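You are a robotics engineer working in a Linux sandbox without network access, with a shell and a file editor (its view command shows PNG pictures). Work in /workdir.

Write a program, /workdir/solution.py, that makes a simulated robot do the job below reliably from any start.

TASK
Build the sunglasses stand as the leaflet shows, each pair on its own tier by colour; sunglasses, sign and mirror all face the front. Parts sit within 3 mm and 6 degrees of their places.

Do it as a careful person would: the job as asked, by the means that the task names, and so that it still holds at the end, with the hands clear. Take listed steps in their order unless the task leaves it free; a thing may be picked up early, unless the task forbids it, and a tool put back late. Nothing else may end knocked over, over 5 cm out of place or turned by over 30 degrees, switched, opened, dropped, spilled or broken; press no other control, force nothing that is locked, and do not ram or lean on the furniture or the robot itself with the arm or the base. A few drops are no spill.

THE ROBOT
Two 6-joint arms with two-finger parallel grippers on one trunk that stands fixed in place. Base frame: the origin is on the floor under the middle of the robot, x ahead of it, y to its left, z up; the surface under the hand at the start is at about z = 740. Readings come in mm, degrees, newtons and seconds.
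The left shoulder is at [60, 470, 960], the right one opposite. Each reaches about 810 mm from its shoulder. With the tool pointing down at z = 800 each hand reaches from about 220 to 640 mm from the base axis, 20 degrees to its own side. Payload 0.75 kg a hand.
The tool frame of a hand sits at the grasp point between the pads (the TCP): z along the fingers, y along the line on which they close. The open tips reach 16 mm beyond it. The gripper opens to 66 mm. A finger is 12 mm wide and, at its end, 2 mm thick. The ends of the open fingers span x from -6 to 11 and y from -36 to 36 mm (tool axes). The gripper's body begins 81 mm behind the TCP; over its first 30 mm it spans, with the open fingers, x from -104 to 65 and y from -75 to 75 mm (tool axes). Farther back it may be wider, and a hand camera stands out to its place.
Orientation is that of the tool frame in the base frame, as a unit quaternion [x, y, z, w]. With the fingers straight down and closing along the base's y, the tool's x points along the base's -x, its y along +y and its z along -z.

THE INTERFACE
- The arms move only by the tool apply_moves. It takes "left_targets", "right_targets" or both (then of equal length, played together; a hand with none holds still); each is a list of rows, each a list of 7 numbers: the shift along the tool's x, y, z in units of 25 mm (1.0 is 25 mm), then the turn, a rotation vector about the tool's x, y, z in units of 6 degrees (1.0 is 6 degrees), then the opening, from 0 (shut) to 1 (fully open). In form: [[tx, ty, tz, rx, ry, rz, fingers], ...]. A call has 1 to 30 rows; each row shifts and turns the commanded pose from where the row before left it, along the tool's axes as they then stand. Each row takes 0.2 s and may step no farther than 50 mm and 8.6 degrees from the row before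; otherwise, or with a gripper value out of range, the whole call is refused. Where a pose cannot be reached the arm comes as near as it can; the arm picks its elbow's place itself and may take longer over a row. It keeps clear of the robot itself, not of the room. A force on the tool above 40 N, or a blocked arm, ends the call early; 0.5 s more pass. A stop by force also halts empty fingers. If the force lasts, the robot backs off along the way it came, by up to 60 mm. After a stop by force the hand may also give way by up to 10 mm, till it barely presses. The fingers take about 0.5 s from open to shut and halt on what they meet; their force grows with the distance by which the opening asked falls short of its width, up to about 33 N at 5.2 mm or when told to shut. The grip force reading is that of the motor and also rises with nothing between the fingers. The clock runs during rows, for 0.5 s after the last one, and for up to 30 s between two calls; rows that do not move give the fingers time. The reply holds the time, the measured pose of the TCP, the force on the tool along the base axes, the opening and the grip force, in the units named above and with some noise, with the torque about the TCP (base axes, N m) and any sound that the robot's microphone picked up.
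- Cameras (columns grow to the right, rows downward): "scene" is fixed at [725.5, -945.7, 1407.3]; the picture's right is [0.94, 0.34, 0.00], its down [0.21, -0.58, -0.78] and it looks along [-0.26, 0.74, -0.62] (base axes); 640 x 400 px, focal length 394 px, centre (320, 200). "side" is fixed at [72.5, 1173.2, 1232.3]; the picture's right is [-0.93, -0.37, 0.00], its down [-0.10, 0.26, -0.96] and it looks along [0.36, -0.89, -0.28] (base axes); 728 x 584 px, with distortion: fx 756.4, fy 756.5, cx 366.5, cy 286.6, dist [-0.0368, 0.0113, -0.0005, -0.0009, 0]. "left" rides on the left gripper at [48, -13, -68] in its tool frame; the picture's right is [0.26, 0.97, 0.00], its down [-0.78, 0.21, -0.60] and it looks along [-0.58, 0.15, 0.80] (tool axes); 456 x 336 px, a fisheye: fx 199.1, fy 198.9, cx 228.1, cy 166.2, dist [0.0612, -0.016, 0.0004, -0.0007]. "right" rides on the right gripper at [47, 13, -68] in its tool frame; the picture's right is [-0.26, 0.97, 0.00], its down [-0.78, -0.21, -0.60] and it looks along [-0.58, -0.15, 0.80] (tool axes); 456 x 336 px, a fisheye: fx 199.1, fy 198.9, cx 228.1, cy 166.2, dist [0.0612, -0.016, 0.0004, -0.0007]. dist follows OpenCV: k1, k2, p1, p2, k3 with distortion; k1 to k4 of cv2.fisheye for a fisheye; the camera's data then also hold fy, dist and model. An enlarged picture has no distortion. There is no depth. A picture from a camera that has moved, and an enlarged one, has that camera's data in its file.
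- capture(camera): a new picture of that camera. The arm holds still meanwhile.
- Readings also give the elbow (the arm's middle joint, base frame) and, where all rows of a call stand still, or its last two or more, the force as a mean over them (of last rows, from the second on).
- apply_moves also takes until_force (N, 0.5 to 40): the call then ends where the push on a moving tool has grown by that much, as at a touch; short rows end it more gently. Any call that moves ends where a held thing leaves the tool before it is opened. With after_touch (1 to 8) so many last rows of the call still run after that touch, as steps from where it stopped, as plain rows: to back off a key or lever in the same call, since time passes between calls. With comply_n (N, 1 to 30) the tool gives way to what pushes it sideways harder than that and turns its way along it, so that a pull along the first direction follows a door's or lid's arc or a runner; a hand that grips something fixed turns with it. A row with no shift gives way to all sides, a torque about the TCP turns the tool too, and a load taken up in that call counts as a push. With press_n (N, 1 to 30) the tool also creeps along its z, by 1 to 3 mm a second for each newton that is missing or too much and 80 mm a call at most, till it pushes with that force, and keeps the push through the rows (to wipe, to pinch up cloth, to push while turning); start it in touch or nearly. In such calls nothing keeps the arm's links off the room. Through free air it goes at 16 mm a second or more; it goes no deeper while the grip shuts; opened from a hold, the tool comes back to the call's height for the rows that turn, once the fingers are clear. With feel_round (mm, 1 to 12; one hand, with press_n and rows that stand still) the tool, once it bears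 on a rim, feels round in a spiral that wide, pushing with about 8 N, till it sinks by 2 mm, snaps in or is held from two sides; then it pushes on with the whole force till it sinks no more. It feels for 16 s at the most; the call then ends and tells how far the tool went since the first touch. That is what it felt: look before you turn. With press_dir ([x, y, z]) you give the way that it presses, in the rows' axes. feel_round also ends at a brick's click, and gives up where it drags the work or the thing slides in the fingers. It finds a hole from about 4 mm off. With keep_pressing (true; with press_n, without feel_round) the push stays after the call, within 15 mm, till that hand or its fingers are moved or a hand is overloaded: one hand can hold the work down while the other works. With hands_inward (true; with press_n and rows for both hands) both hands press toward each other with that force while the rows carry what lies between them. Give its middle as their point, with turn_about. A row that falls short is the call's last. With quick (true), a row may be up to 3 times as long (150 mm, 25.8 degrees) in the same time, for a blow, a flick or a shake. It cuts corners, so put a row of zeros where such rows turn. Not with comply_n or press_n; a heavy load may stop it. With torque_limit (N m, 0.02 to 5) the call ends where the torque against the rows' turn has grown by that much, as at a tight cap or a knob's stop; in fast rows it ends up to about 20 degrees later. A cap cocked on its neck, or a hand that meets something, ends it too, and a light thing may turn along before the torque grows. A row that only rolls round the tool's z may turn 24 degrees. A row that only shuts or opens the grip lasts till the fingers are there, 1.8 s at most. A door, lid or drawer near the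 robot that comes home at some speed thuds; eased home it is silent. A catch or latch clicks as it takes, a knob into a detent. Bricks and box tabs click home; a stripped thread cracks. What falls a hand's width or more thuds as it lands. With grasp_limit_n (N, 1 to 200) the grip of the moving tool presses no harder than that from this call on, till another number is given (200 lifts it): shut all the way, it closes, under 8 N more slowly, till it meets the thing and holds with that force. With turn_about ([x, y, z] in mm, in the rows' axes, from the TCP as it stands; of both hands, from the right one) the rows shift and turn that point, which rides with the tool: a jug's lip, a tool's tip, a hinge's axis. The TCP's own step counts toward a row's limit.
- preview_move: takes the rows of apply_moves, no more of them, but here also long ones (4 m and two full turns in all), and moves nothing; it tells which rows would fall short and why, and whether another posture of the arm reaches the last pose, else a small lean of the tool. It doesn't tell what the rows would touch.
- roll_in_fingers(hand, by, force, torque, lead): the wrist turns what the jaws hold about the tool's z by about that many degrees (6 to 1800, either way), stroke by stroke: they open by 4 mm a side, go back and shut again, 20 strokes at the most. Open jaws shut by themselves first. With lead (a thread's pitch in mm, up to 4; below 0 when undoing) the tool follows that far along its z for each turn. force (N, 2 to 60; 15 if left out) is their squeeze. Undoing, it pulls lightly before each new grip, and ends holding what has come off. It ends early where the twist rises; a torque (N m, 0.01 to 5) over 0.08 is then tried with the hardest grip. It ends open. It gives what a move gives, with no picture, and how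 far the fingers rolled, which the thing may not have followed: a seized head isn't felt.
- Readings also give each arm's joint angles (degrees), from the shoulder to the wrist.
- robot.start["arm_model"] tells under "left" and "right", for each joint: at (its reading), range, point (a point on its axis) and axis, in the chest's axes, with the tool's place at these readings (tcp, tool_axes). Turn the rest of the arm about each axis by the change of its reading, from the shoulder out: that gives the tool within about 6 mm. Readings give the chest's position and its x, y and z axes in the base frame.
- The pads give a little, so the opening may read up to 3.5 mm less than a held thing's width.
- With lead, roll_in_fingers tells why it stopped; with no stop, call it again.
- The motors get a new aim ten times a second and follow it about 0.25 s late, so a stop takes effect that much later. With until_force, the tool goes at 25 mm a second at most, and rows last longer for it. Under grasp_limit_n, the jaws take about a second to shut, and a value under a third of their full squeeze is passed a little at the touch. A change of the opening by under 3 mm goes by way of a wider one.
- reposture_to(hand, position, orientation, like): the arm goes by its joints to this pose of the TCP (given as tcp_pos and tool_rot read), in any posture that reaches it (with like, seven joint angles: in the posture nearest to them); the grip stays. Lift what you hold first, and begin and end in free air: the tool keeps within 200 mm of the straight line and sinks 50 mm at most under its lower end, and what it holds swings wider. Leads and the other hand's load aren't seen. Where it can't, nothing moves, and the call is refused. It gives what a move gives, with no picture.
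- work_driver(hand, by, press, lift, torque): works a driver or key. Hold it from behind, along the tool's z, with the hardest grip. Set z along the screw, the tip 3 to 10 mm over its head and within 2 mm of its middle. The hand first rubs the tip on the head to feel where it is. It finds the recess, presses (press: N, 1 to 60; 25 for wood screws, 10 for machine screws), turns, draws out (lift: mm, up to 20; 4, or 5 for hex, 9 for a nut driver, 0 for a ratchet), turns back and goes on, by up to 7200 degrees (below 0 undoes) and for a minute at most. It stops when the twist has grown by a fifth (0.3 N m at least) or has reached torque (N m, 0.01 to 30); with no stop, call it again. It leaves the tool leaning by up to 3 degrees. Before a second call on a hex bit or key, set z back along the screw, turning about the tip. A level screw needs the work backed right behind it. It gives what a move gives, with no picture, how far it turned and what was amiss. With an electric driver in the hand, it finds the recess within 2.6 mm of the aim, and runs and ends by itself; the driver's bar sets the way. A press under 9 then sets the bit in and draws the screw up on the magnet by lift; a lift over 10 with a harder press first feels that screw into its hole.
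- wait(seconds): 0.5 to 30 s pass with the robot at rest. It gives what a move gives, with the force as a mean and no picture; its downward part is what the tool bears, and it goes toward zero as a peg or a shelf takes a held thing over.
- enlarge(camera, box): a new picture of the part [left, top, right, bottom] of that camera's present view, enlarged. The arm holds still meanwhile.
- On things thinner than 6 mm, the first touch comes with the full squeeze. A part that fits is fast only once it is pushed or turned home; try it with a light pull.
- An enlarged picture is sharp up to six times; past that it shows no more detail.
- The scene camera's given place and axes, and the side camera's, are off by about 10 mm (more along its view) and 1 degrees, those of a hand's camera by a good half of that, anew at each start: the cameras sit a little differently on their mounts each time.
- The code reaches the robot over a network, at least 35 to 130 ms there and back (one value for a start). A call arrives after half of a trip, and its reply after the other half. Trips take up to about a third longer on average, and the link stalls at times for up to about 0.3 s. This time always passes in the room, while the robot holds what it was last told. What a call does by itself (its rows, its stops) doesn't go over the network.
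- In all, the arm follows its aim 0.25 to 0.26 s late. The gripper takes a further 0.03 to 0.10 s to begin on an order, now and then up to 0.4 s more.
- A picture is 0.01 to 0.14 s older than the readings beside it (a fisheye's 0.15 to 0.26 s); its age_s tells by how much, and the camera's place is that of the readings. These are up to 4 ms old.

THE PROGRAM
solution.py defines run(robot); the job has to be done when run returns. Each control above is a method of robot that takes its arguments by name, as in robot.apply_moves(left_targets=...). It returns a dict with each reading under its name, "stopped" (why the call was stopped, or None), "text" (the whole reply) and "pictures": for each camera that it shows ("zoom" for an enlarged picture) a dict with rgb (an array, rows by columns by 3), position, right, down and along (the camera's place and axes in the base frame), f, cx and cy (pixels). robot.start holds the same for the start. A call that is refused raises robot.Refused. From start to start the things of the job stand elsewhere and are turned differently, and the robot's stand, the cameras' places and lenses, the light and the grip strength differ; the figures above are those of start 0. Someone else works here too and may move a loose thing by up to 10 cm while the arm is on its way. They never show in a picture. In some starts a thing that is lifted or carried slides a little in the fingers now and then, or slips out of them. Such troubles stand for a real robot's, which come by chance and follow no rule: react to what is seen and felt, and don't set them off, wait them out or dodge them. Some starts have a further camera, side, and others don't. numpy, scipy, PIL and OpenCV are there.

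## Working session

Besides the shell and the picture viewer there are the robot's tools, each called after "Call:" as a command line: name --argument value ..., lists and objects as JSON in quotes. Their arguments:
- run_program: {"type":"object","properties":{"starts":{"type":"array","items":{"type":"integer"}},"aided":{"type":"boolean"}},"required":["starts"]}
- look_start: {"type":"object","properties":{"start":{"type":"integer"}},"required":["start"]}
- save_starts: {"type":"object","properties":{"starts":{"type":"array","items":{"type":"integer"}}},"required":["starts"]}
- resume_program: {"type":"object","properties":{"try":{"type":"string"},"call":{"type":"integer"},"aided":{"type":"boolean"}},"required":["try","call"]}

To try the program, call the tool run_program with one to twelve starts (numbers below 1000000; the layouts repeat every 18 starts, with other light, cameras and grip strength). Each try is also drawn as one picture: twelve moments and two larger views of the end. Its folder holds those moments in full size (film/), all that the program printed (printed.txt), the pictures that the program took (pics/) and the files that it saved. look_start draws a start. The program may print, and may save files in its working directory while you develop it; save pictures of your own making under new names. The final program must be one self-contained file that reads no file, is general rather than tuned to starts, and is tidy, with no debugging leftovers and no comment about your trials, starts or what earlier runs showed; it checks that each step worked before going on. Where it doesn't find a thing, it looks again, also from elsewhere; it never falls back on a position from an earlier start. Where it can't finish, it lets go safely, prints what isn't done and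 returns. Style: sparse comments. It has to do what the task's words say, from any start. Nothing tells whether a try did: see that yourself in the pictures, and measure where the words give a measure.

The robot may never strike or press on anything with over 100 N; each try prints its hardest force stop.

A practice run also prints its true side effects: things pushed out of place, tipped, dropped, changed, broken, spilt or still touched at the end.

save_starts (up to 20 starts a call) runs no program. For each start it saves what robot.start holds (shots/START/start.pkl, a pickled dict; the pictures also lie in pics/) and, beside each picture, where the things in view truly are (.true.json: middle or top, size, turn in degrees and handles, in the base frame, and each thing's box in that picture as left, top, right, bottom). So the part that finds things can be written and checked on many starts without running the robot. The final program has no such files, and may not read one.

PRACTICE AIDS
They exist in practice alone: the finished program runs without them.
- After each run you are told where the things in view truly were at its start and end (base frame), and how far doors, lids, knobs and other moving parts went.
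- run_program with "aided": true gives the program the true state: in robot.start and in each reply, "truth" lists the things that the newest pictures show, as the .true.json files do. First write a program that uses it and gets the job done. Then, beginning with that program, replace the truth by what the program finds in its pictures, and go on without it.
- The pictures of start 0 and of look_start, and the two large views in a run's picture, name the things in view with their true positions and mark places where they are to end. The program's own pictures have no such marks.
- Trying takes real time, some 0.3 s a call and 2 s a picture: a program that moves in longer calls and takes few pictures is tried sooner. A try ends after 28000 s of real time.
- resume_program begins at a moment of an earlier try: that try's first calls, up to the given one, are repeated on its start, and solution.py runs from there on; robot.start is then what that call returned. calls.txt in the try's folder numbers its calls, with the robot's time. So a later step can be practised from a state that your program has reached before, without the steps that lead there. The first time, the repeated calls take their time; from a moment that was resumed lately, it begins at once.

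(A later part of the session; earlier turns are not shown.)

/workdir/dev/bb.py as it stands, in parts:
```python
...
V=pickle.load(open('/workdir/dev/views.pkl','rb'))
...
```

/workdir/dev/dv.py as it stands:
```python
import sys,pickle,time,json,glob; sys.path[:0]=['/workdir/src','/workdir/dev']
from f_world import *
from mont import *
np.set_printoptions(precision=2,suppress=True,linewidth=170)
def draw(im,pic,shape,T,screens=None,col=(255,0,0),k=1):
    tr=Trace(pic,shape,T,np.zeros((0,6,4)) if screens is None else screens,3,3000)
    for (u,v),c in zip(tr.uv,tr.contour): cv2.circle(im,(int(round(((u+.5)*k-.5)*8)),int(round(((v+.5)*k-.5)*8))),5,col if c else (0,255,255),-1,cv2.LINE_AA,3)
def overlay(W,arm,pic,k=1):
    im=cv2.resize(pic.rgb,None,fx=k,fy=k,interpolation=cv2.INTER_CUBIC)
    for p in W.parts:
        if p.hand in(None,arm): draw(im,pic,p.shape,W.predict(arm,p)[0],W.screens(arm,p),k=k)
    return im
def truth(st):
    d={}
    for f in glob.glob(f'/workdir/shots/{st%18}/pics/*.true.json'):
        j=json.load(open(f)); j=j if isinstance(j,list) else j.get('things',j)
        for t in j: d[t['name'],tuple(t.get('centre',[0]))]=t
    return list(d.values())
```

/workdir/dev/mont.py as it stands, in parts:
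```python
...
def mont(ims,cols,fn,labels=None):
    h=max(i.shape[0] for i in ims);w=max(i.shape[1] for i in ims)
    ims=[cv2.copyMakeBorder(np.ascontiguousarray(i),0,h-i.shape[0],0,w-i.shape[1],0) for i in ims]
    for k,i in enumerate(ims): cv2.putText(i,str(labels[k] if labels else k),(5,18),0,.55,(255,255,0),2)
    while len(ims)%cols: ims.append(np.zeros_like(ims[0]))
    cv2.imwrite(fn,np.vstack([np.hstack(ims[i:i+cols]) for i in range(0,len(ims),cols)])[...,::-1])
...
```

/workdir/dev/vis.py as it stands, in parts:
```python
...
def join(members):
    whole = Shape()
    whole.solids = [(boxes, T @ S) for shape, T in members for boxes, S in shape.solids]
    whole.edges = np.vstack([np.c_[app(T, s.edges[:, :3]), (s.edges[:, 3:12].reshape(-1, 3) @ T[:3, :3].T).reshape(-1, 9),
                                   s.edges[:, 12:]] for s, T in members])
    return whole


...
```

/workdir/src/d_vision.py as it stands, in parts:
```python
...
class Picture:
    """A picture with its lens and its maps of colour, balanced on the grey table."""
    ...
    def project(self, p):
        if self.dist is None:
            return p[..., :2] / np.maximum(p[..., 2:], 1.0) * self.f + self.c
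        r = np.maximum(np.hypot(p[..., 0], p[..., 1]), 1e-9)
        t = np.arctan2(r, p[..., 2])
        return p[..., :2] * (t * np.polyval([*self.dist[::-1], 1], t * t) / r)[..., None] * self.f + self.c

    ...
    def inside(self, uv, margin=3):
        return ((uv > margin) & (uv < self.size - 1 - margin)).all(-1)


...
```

View /workdir/v/z.png

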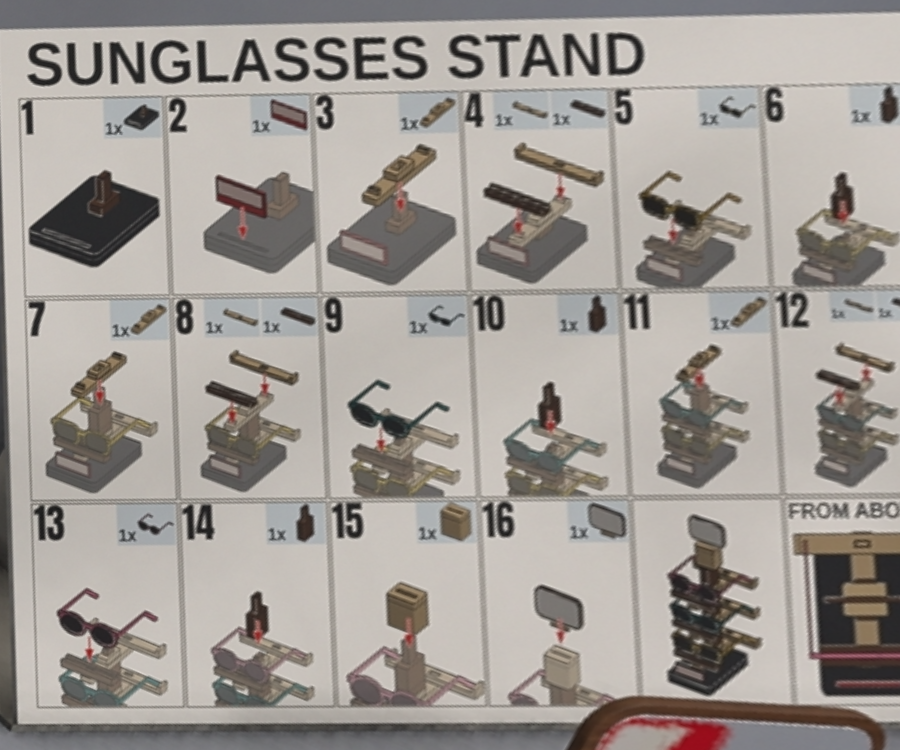

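View /workdir/v/m0.png

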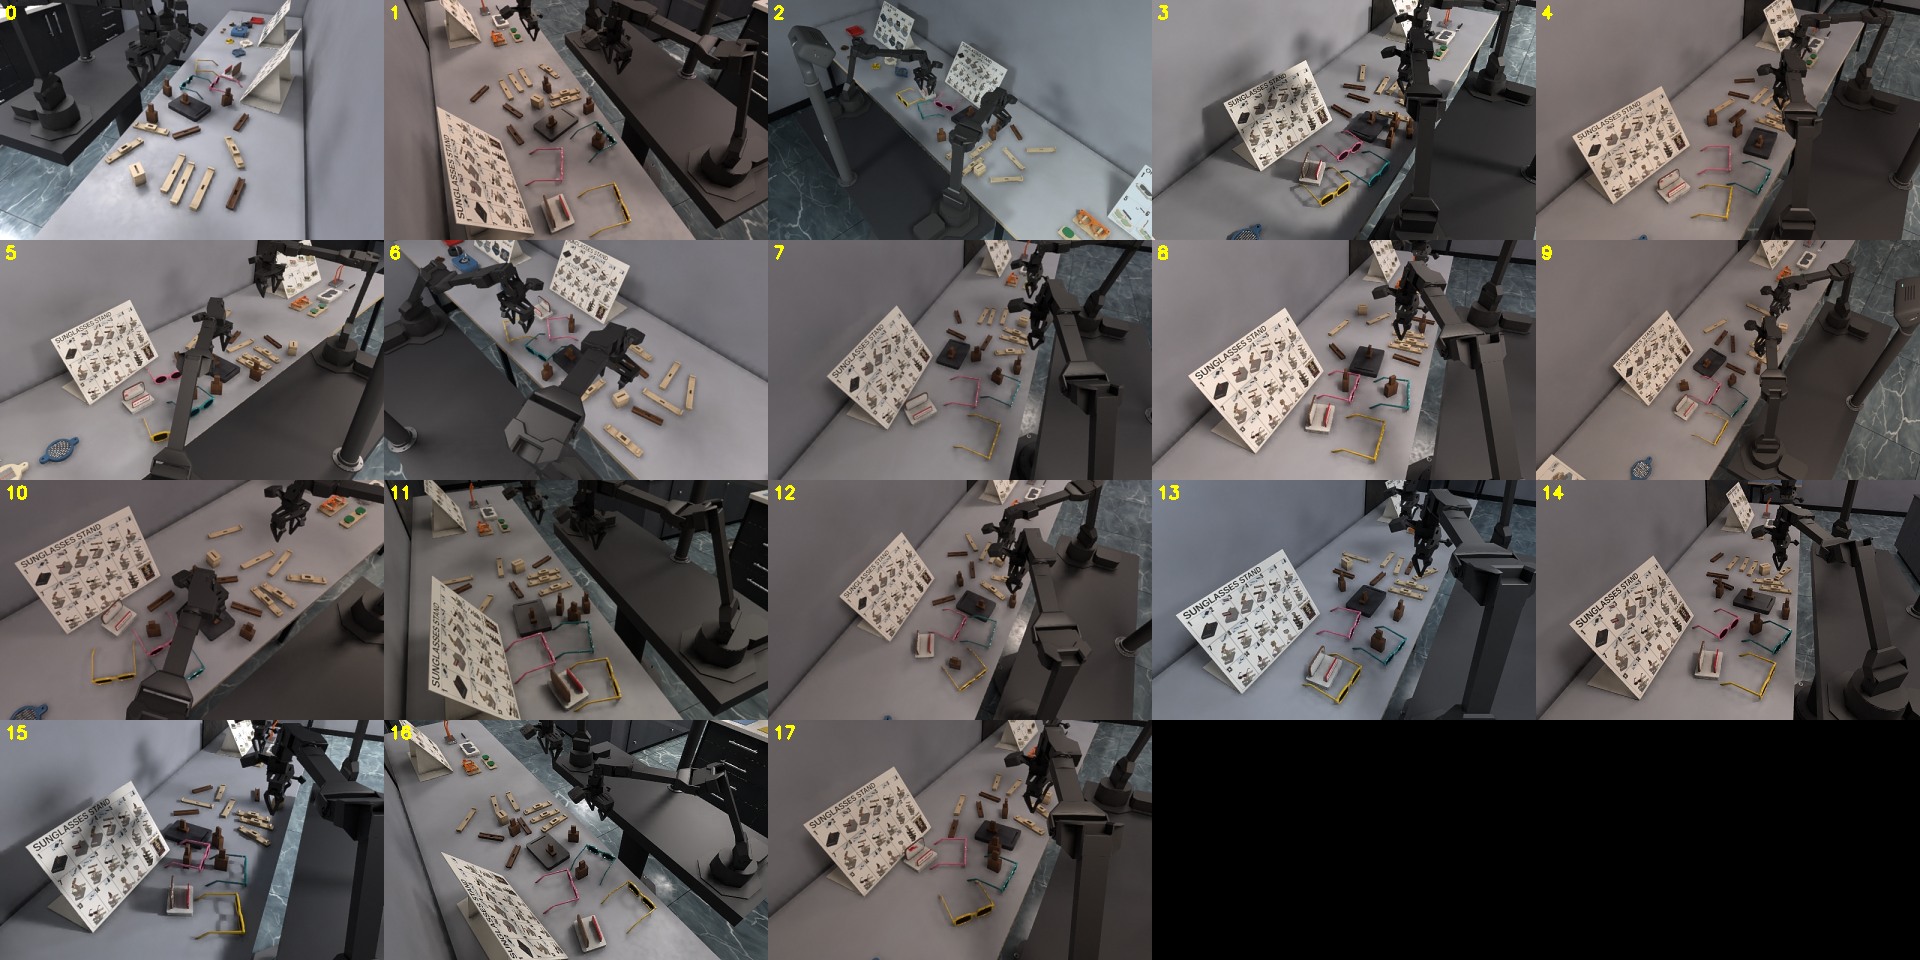

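```bash
cd /workdir
cd dev; python - <<'E'
import pickle,numpy as np
np.set_printoptions(precision=2,suppress=True,linewidth=200)
L=pickle.load(open('../runs/007_start1/log.pkl','rb'))
c=np.array([l[0] for l in L]);q=np.array([l[1] for l in L])
for b in (0,1):
  s=slice(43*b,43*b+43)
  for j in (0,1,2,4):
    m=c[s,j][:40].mean()
    print(b,j,'cmd',' '.join('%5.2f'%x for x in (c[s,j]-m)[:34])); print('    q  ',' '.join('%5.2f'%x for x in (q[s,j]-m)[:34]),'| end',(q[s,j]-c[s,j])[-4:])
E
```

```text
0 0 cmd  0.05  0.21  0.37  0.53  0.69  0.85  0.69  0.53  0.37  0.21  0.05 -0.11 -0.27 -0.43 -0.59 -0.75 -0.59 -0.43 -0.27 -0.11 -0.30  0.50 -0.16  0.36 -0.22 -0.49  0.04  0.37  0.62 -0.67 -0.37  0.70 -0.49 -0.04
    q    0.28  0.31  0.33  0.32  0.67  0.80  0.79  0.81  0.58  0.48  0.45 -0.00 -0.03 -0.07 -0.31 -0.41 -0.37 -0.41 -0.30 -0.26 -0.24  0.45  0.07  0.10  0.05 -0.40 -0.06  0.13  0.29 -0.51 -0.51  0.52 -0.38 -0.24 | end [0.2  0.19 0.21 0.2 ]
0 1 cmd  0.07  0.39  0.71  1.03  1.35  1.67  1.35  1.03  0.71  0.39  0.07 -0.25 -0.57 -0.89 -1.21 -1.53 -1.21 -0.89 -0.57 -0.25 -0.05  0.41 -0.89  0.53 -0.23 -1.52 -0.78 -0.52  1.31  0.09 -0.15 -1.31  0.31  0.29
    q    0.39  0.86  0.94  1.28  1.54  2.06  2.03  2.08  2.08  2.12  1.98  1.66  1.18  1.16  0.67  0.33  0.38  0.40  0.34  0.31  0.41  0.49  0.54  0.57  0.74  0.30  0.20  0.14  1.21  1.33  1.26  0.54  0.54  0.60 | end [0.64 0.67 0.65 0.71]
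0 2 cmd  0.10  0.34  0.58  0.82  1.06  1.30  1.06  0.82  0.58  0.34  0.10 -0.14 -0.38 -0.62 -0.86 -1.10 -0.86 -0.62 -0.38 -0.14 -0.81  0.60 -0.89 -0.79  0.28 -0.58 -0.94 -0.81  0.74  0.14 -0.88  0.51 -0.20  1.08
    q   -0.49 -0.59 -0.30 -0.22  0.25  0.44  0.49  0.40  0.31 -0.05  0.18 -0.33 -0.55 -1.32 -1.41 -1.12 -1.36 -1.25 -0.94 -0.43 -0.56 -0.02 -0.96 -1.22 -0.38 -0.44 -0.70 -0.75 -0.05 -0.22 -0.97 -0.26 -0.41 -0.05 | end [0.58 0.35 0.33 0.13]
0 4 cmd -0.04  0.26  0.56  0.86  1.16  1.46  1.16  0.86  0.56  0.26 -0.04 -0.34 -0.64 -0.94 -1.24 -1.54 -1.24 -0.94 -0.64 -0.34 -0.31  0.36 -0.16  0.42  0.16 -1.53  0.90  1.26 -1.38 -1.15  0.81  0.50  0.52  0.23
    q    0.94  1.01  0.85  1.14  1.45  1.97  1.71  1.69  1.41  1.24  0.62  0.46 -0.27 -0.09 -0.92 -1.19 -0.69 -0.66 -0.36 -0.52 -0.19  0.51  0.61  0.69  0.67 -1.03  0.87  1.19 -0.86 -0.72  0.95  0.90  0.90  0.80 | end [0.57 0.65 0.57 0.68]
1 0 cmd  0.05  0.21  0.37  0.53  0.69  0.85  0.69  0.53  0.37  0.21  0.05 -0.11 -0.27 -0.43 -0.59 -0.75 -0.59 -0.43 -0.27 -0.11 -0.30  0.50 -0.16  0.36 -0.22 -0.49  0.04  0.37  0.62 -0.67 -0.37  0.70 -0.49 -0.04
    q   -0.02 -0.08  0.24  0.20  0.57  0.56  0.53  0.55  0.40  0.42  0.24  0.12 -0.14 -0.23 -0.46 -0.57 -0.57 -0.59 -0.54 -0.30 -0.27  0.26 -0.11  0.00 -0.18 -0.28 -0.25 -0.01  0.31 -0.59 -0.63  0.65 -0.43 -0.42 | end [-0.01 -0.   -0.   -0.03]
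1 1 cmd  0.07  0.39  0.71  1.03  1.35  1.67  1.35  1.03  0.71  0.39  0.07 -0.25 -0.57 -0.89 -1.21 -1.53 -1.21 -0.89 -0.57 -0.25 -0.05  0.41 -0.89  0.53 -0.23 -1.52 -0.78 -0.52  1.31  0.09 -0.15 -1.31  0.31  0.29
    q    0.27  0.58  0.91  1.13  1.33  1.73  1.87  1.80  1.84  1.83  1.75  1.41  1.38  1.06  0.62  0.55  0.46  0.40  0.41  0.36  0.45  0.47  0.45  0.47  0.47  0.46  0.41  0.39  1.45  1.48  1.38  0.71  0.73  0.73 | end [1.05 0.96 0.94 0.95]
1 2 cmd  0.10  0.34  0.58  0.82  1.06  1.30  1.06  0.82  0.58  0.34  0.10 -0.14 -0.38 -0.62 -0.86 -1.10 -0.86 -0.62 -0.38 -0.14 -0.81  0.60 -0.89 -0.79  0.28 -0.58 -0.94 -0.81  0.74  0.14 -0.88  0.51 -0.20  1.08
    q   -0.97 -0.75 -0.38 -0.09  0.22  0.36  0.48  0.61  0.17  0.11 -0.02 -0.25 -0.47 -0.68 -0.89 -1.62 -1.57 -1.52 -1.08 -1.02 -1.26 -0.39 -0.36 -0.56 -0.56 -1.10 -1.03 -1.12 -0.41 -0.55 -0.72 -0.60 -0.63  0.16 | end [-0.25 -0.53 -0.57 -0.68]
1 4 cmd -0.04  0.26  0.56  0.86  1.16  1.46  1.16  0.86  0.56  0.26 -0.04 -0.34 -0.64 -0.94 -1.24 -1.54 -1.24 -0.94 -0.64 -0.34 -0.31  0.36 -0.16  0.42  0.16 -1.53  0.90  1.26 -1.38 -1.15  0.81  0.50  0.52  0.23
    q    0.58  0.64  0.94  0.93  1.12  1.71  1.47  1.18  1.22  0.71  0.07 -0.34 -0.28 -0.42 -0.76 -0.73 -1.03 -0.67 -0.60  0.01  0.35  0.56 -0.12  0.08  0.44 -0.48  0.76  1.49 -0.83 -0.50  0.60  0.92  0.96  0.82 | end [0.69 0.55 0.5  0.61]
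```

```bash
cd /workdir/dev; cat > u8.py <<'E'
from bb import *
ims=[]
for st in (0,18,36):
  vs=[v for v in V[st] if v['name']=='any']
  def see(v,p):
    pic=Picture(v['shot'],v['white']); c=app(inv(v['C']),p); return c[2]>0 and pic.inside(pic.project(c),60)
  vs=[v for v in vs if see(v,[670,230,800])][:2]
  for v in vs:
    pic=Picture(v['shot'],v['white']); log=np.log(cv2.GaussianBlur(pic.rgb.astype(np.float32),(0,0),.7)+12)
    l,a,b=log.mean(2)-pic.white[0],log[...,0]-log[...,1]-pic.white[1],log[...,1]-log[...,2]-pic.white[2]
    ims+=[pic.rgb,np.clip(np.dstack([128+a*500,128+l*200,128+b*500]),0,255).astype(np.uint8)]
    print(st,np.round(pic.white,2))
mont([cv2.resize(i,None,fx=.7,fy=.7) for i in ims],4,'/workdir/v/z.png')
E
python u8.py
```

```text
0 [ 5.12  0.01 -0.03]
0 [ 5.12  0.01 -0.03]
18 [4.89 0.08 0.02]
18 [4.89 0.08 0.02]
36 [ 4.81  0.   -0.02]
36 [ 4.81  0.   -0.02]
```

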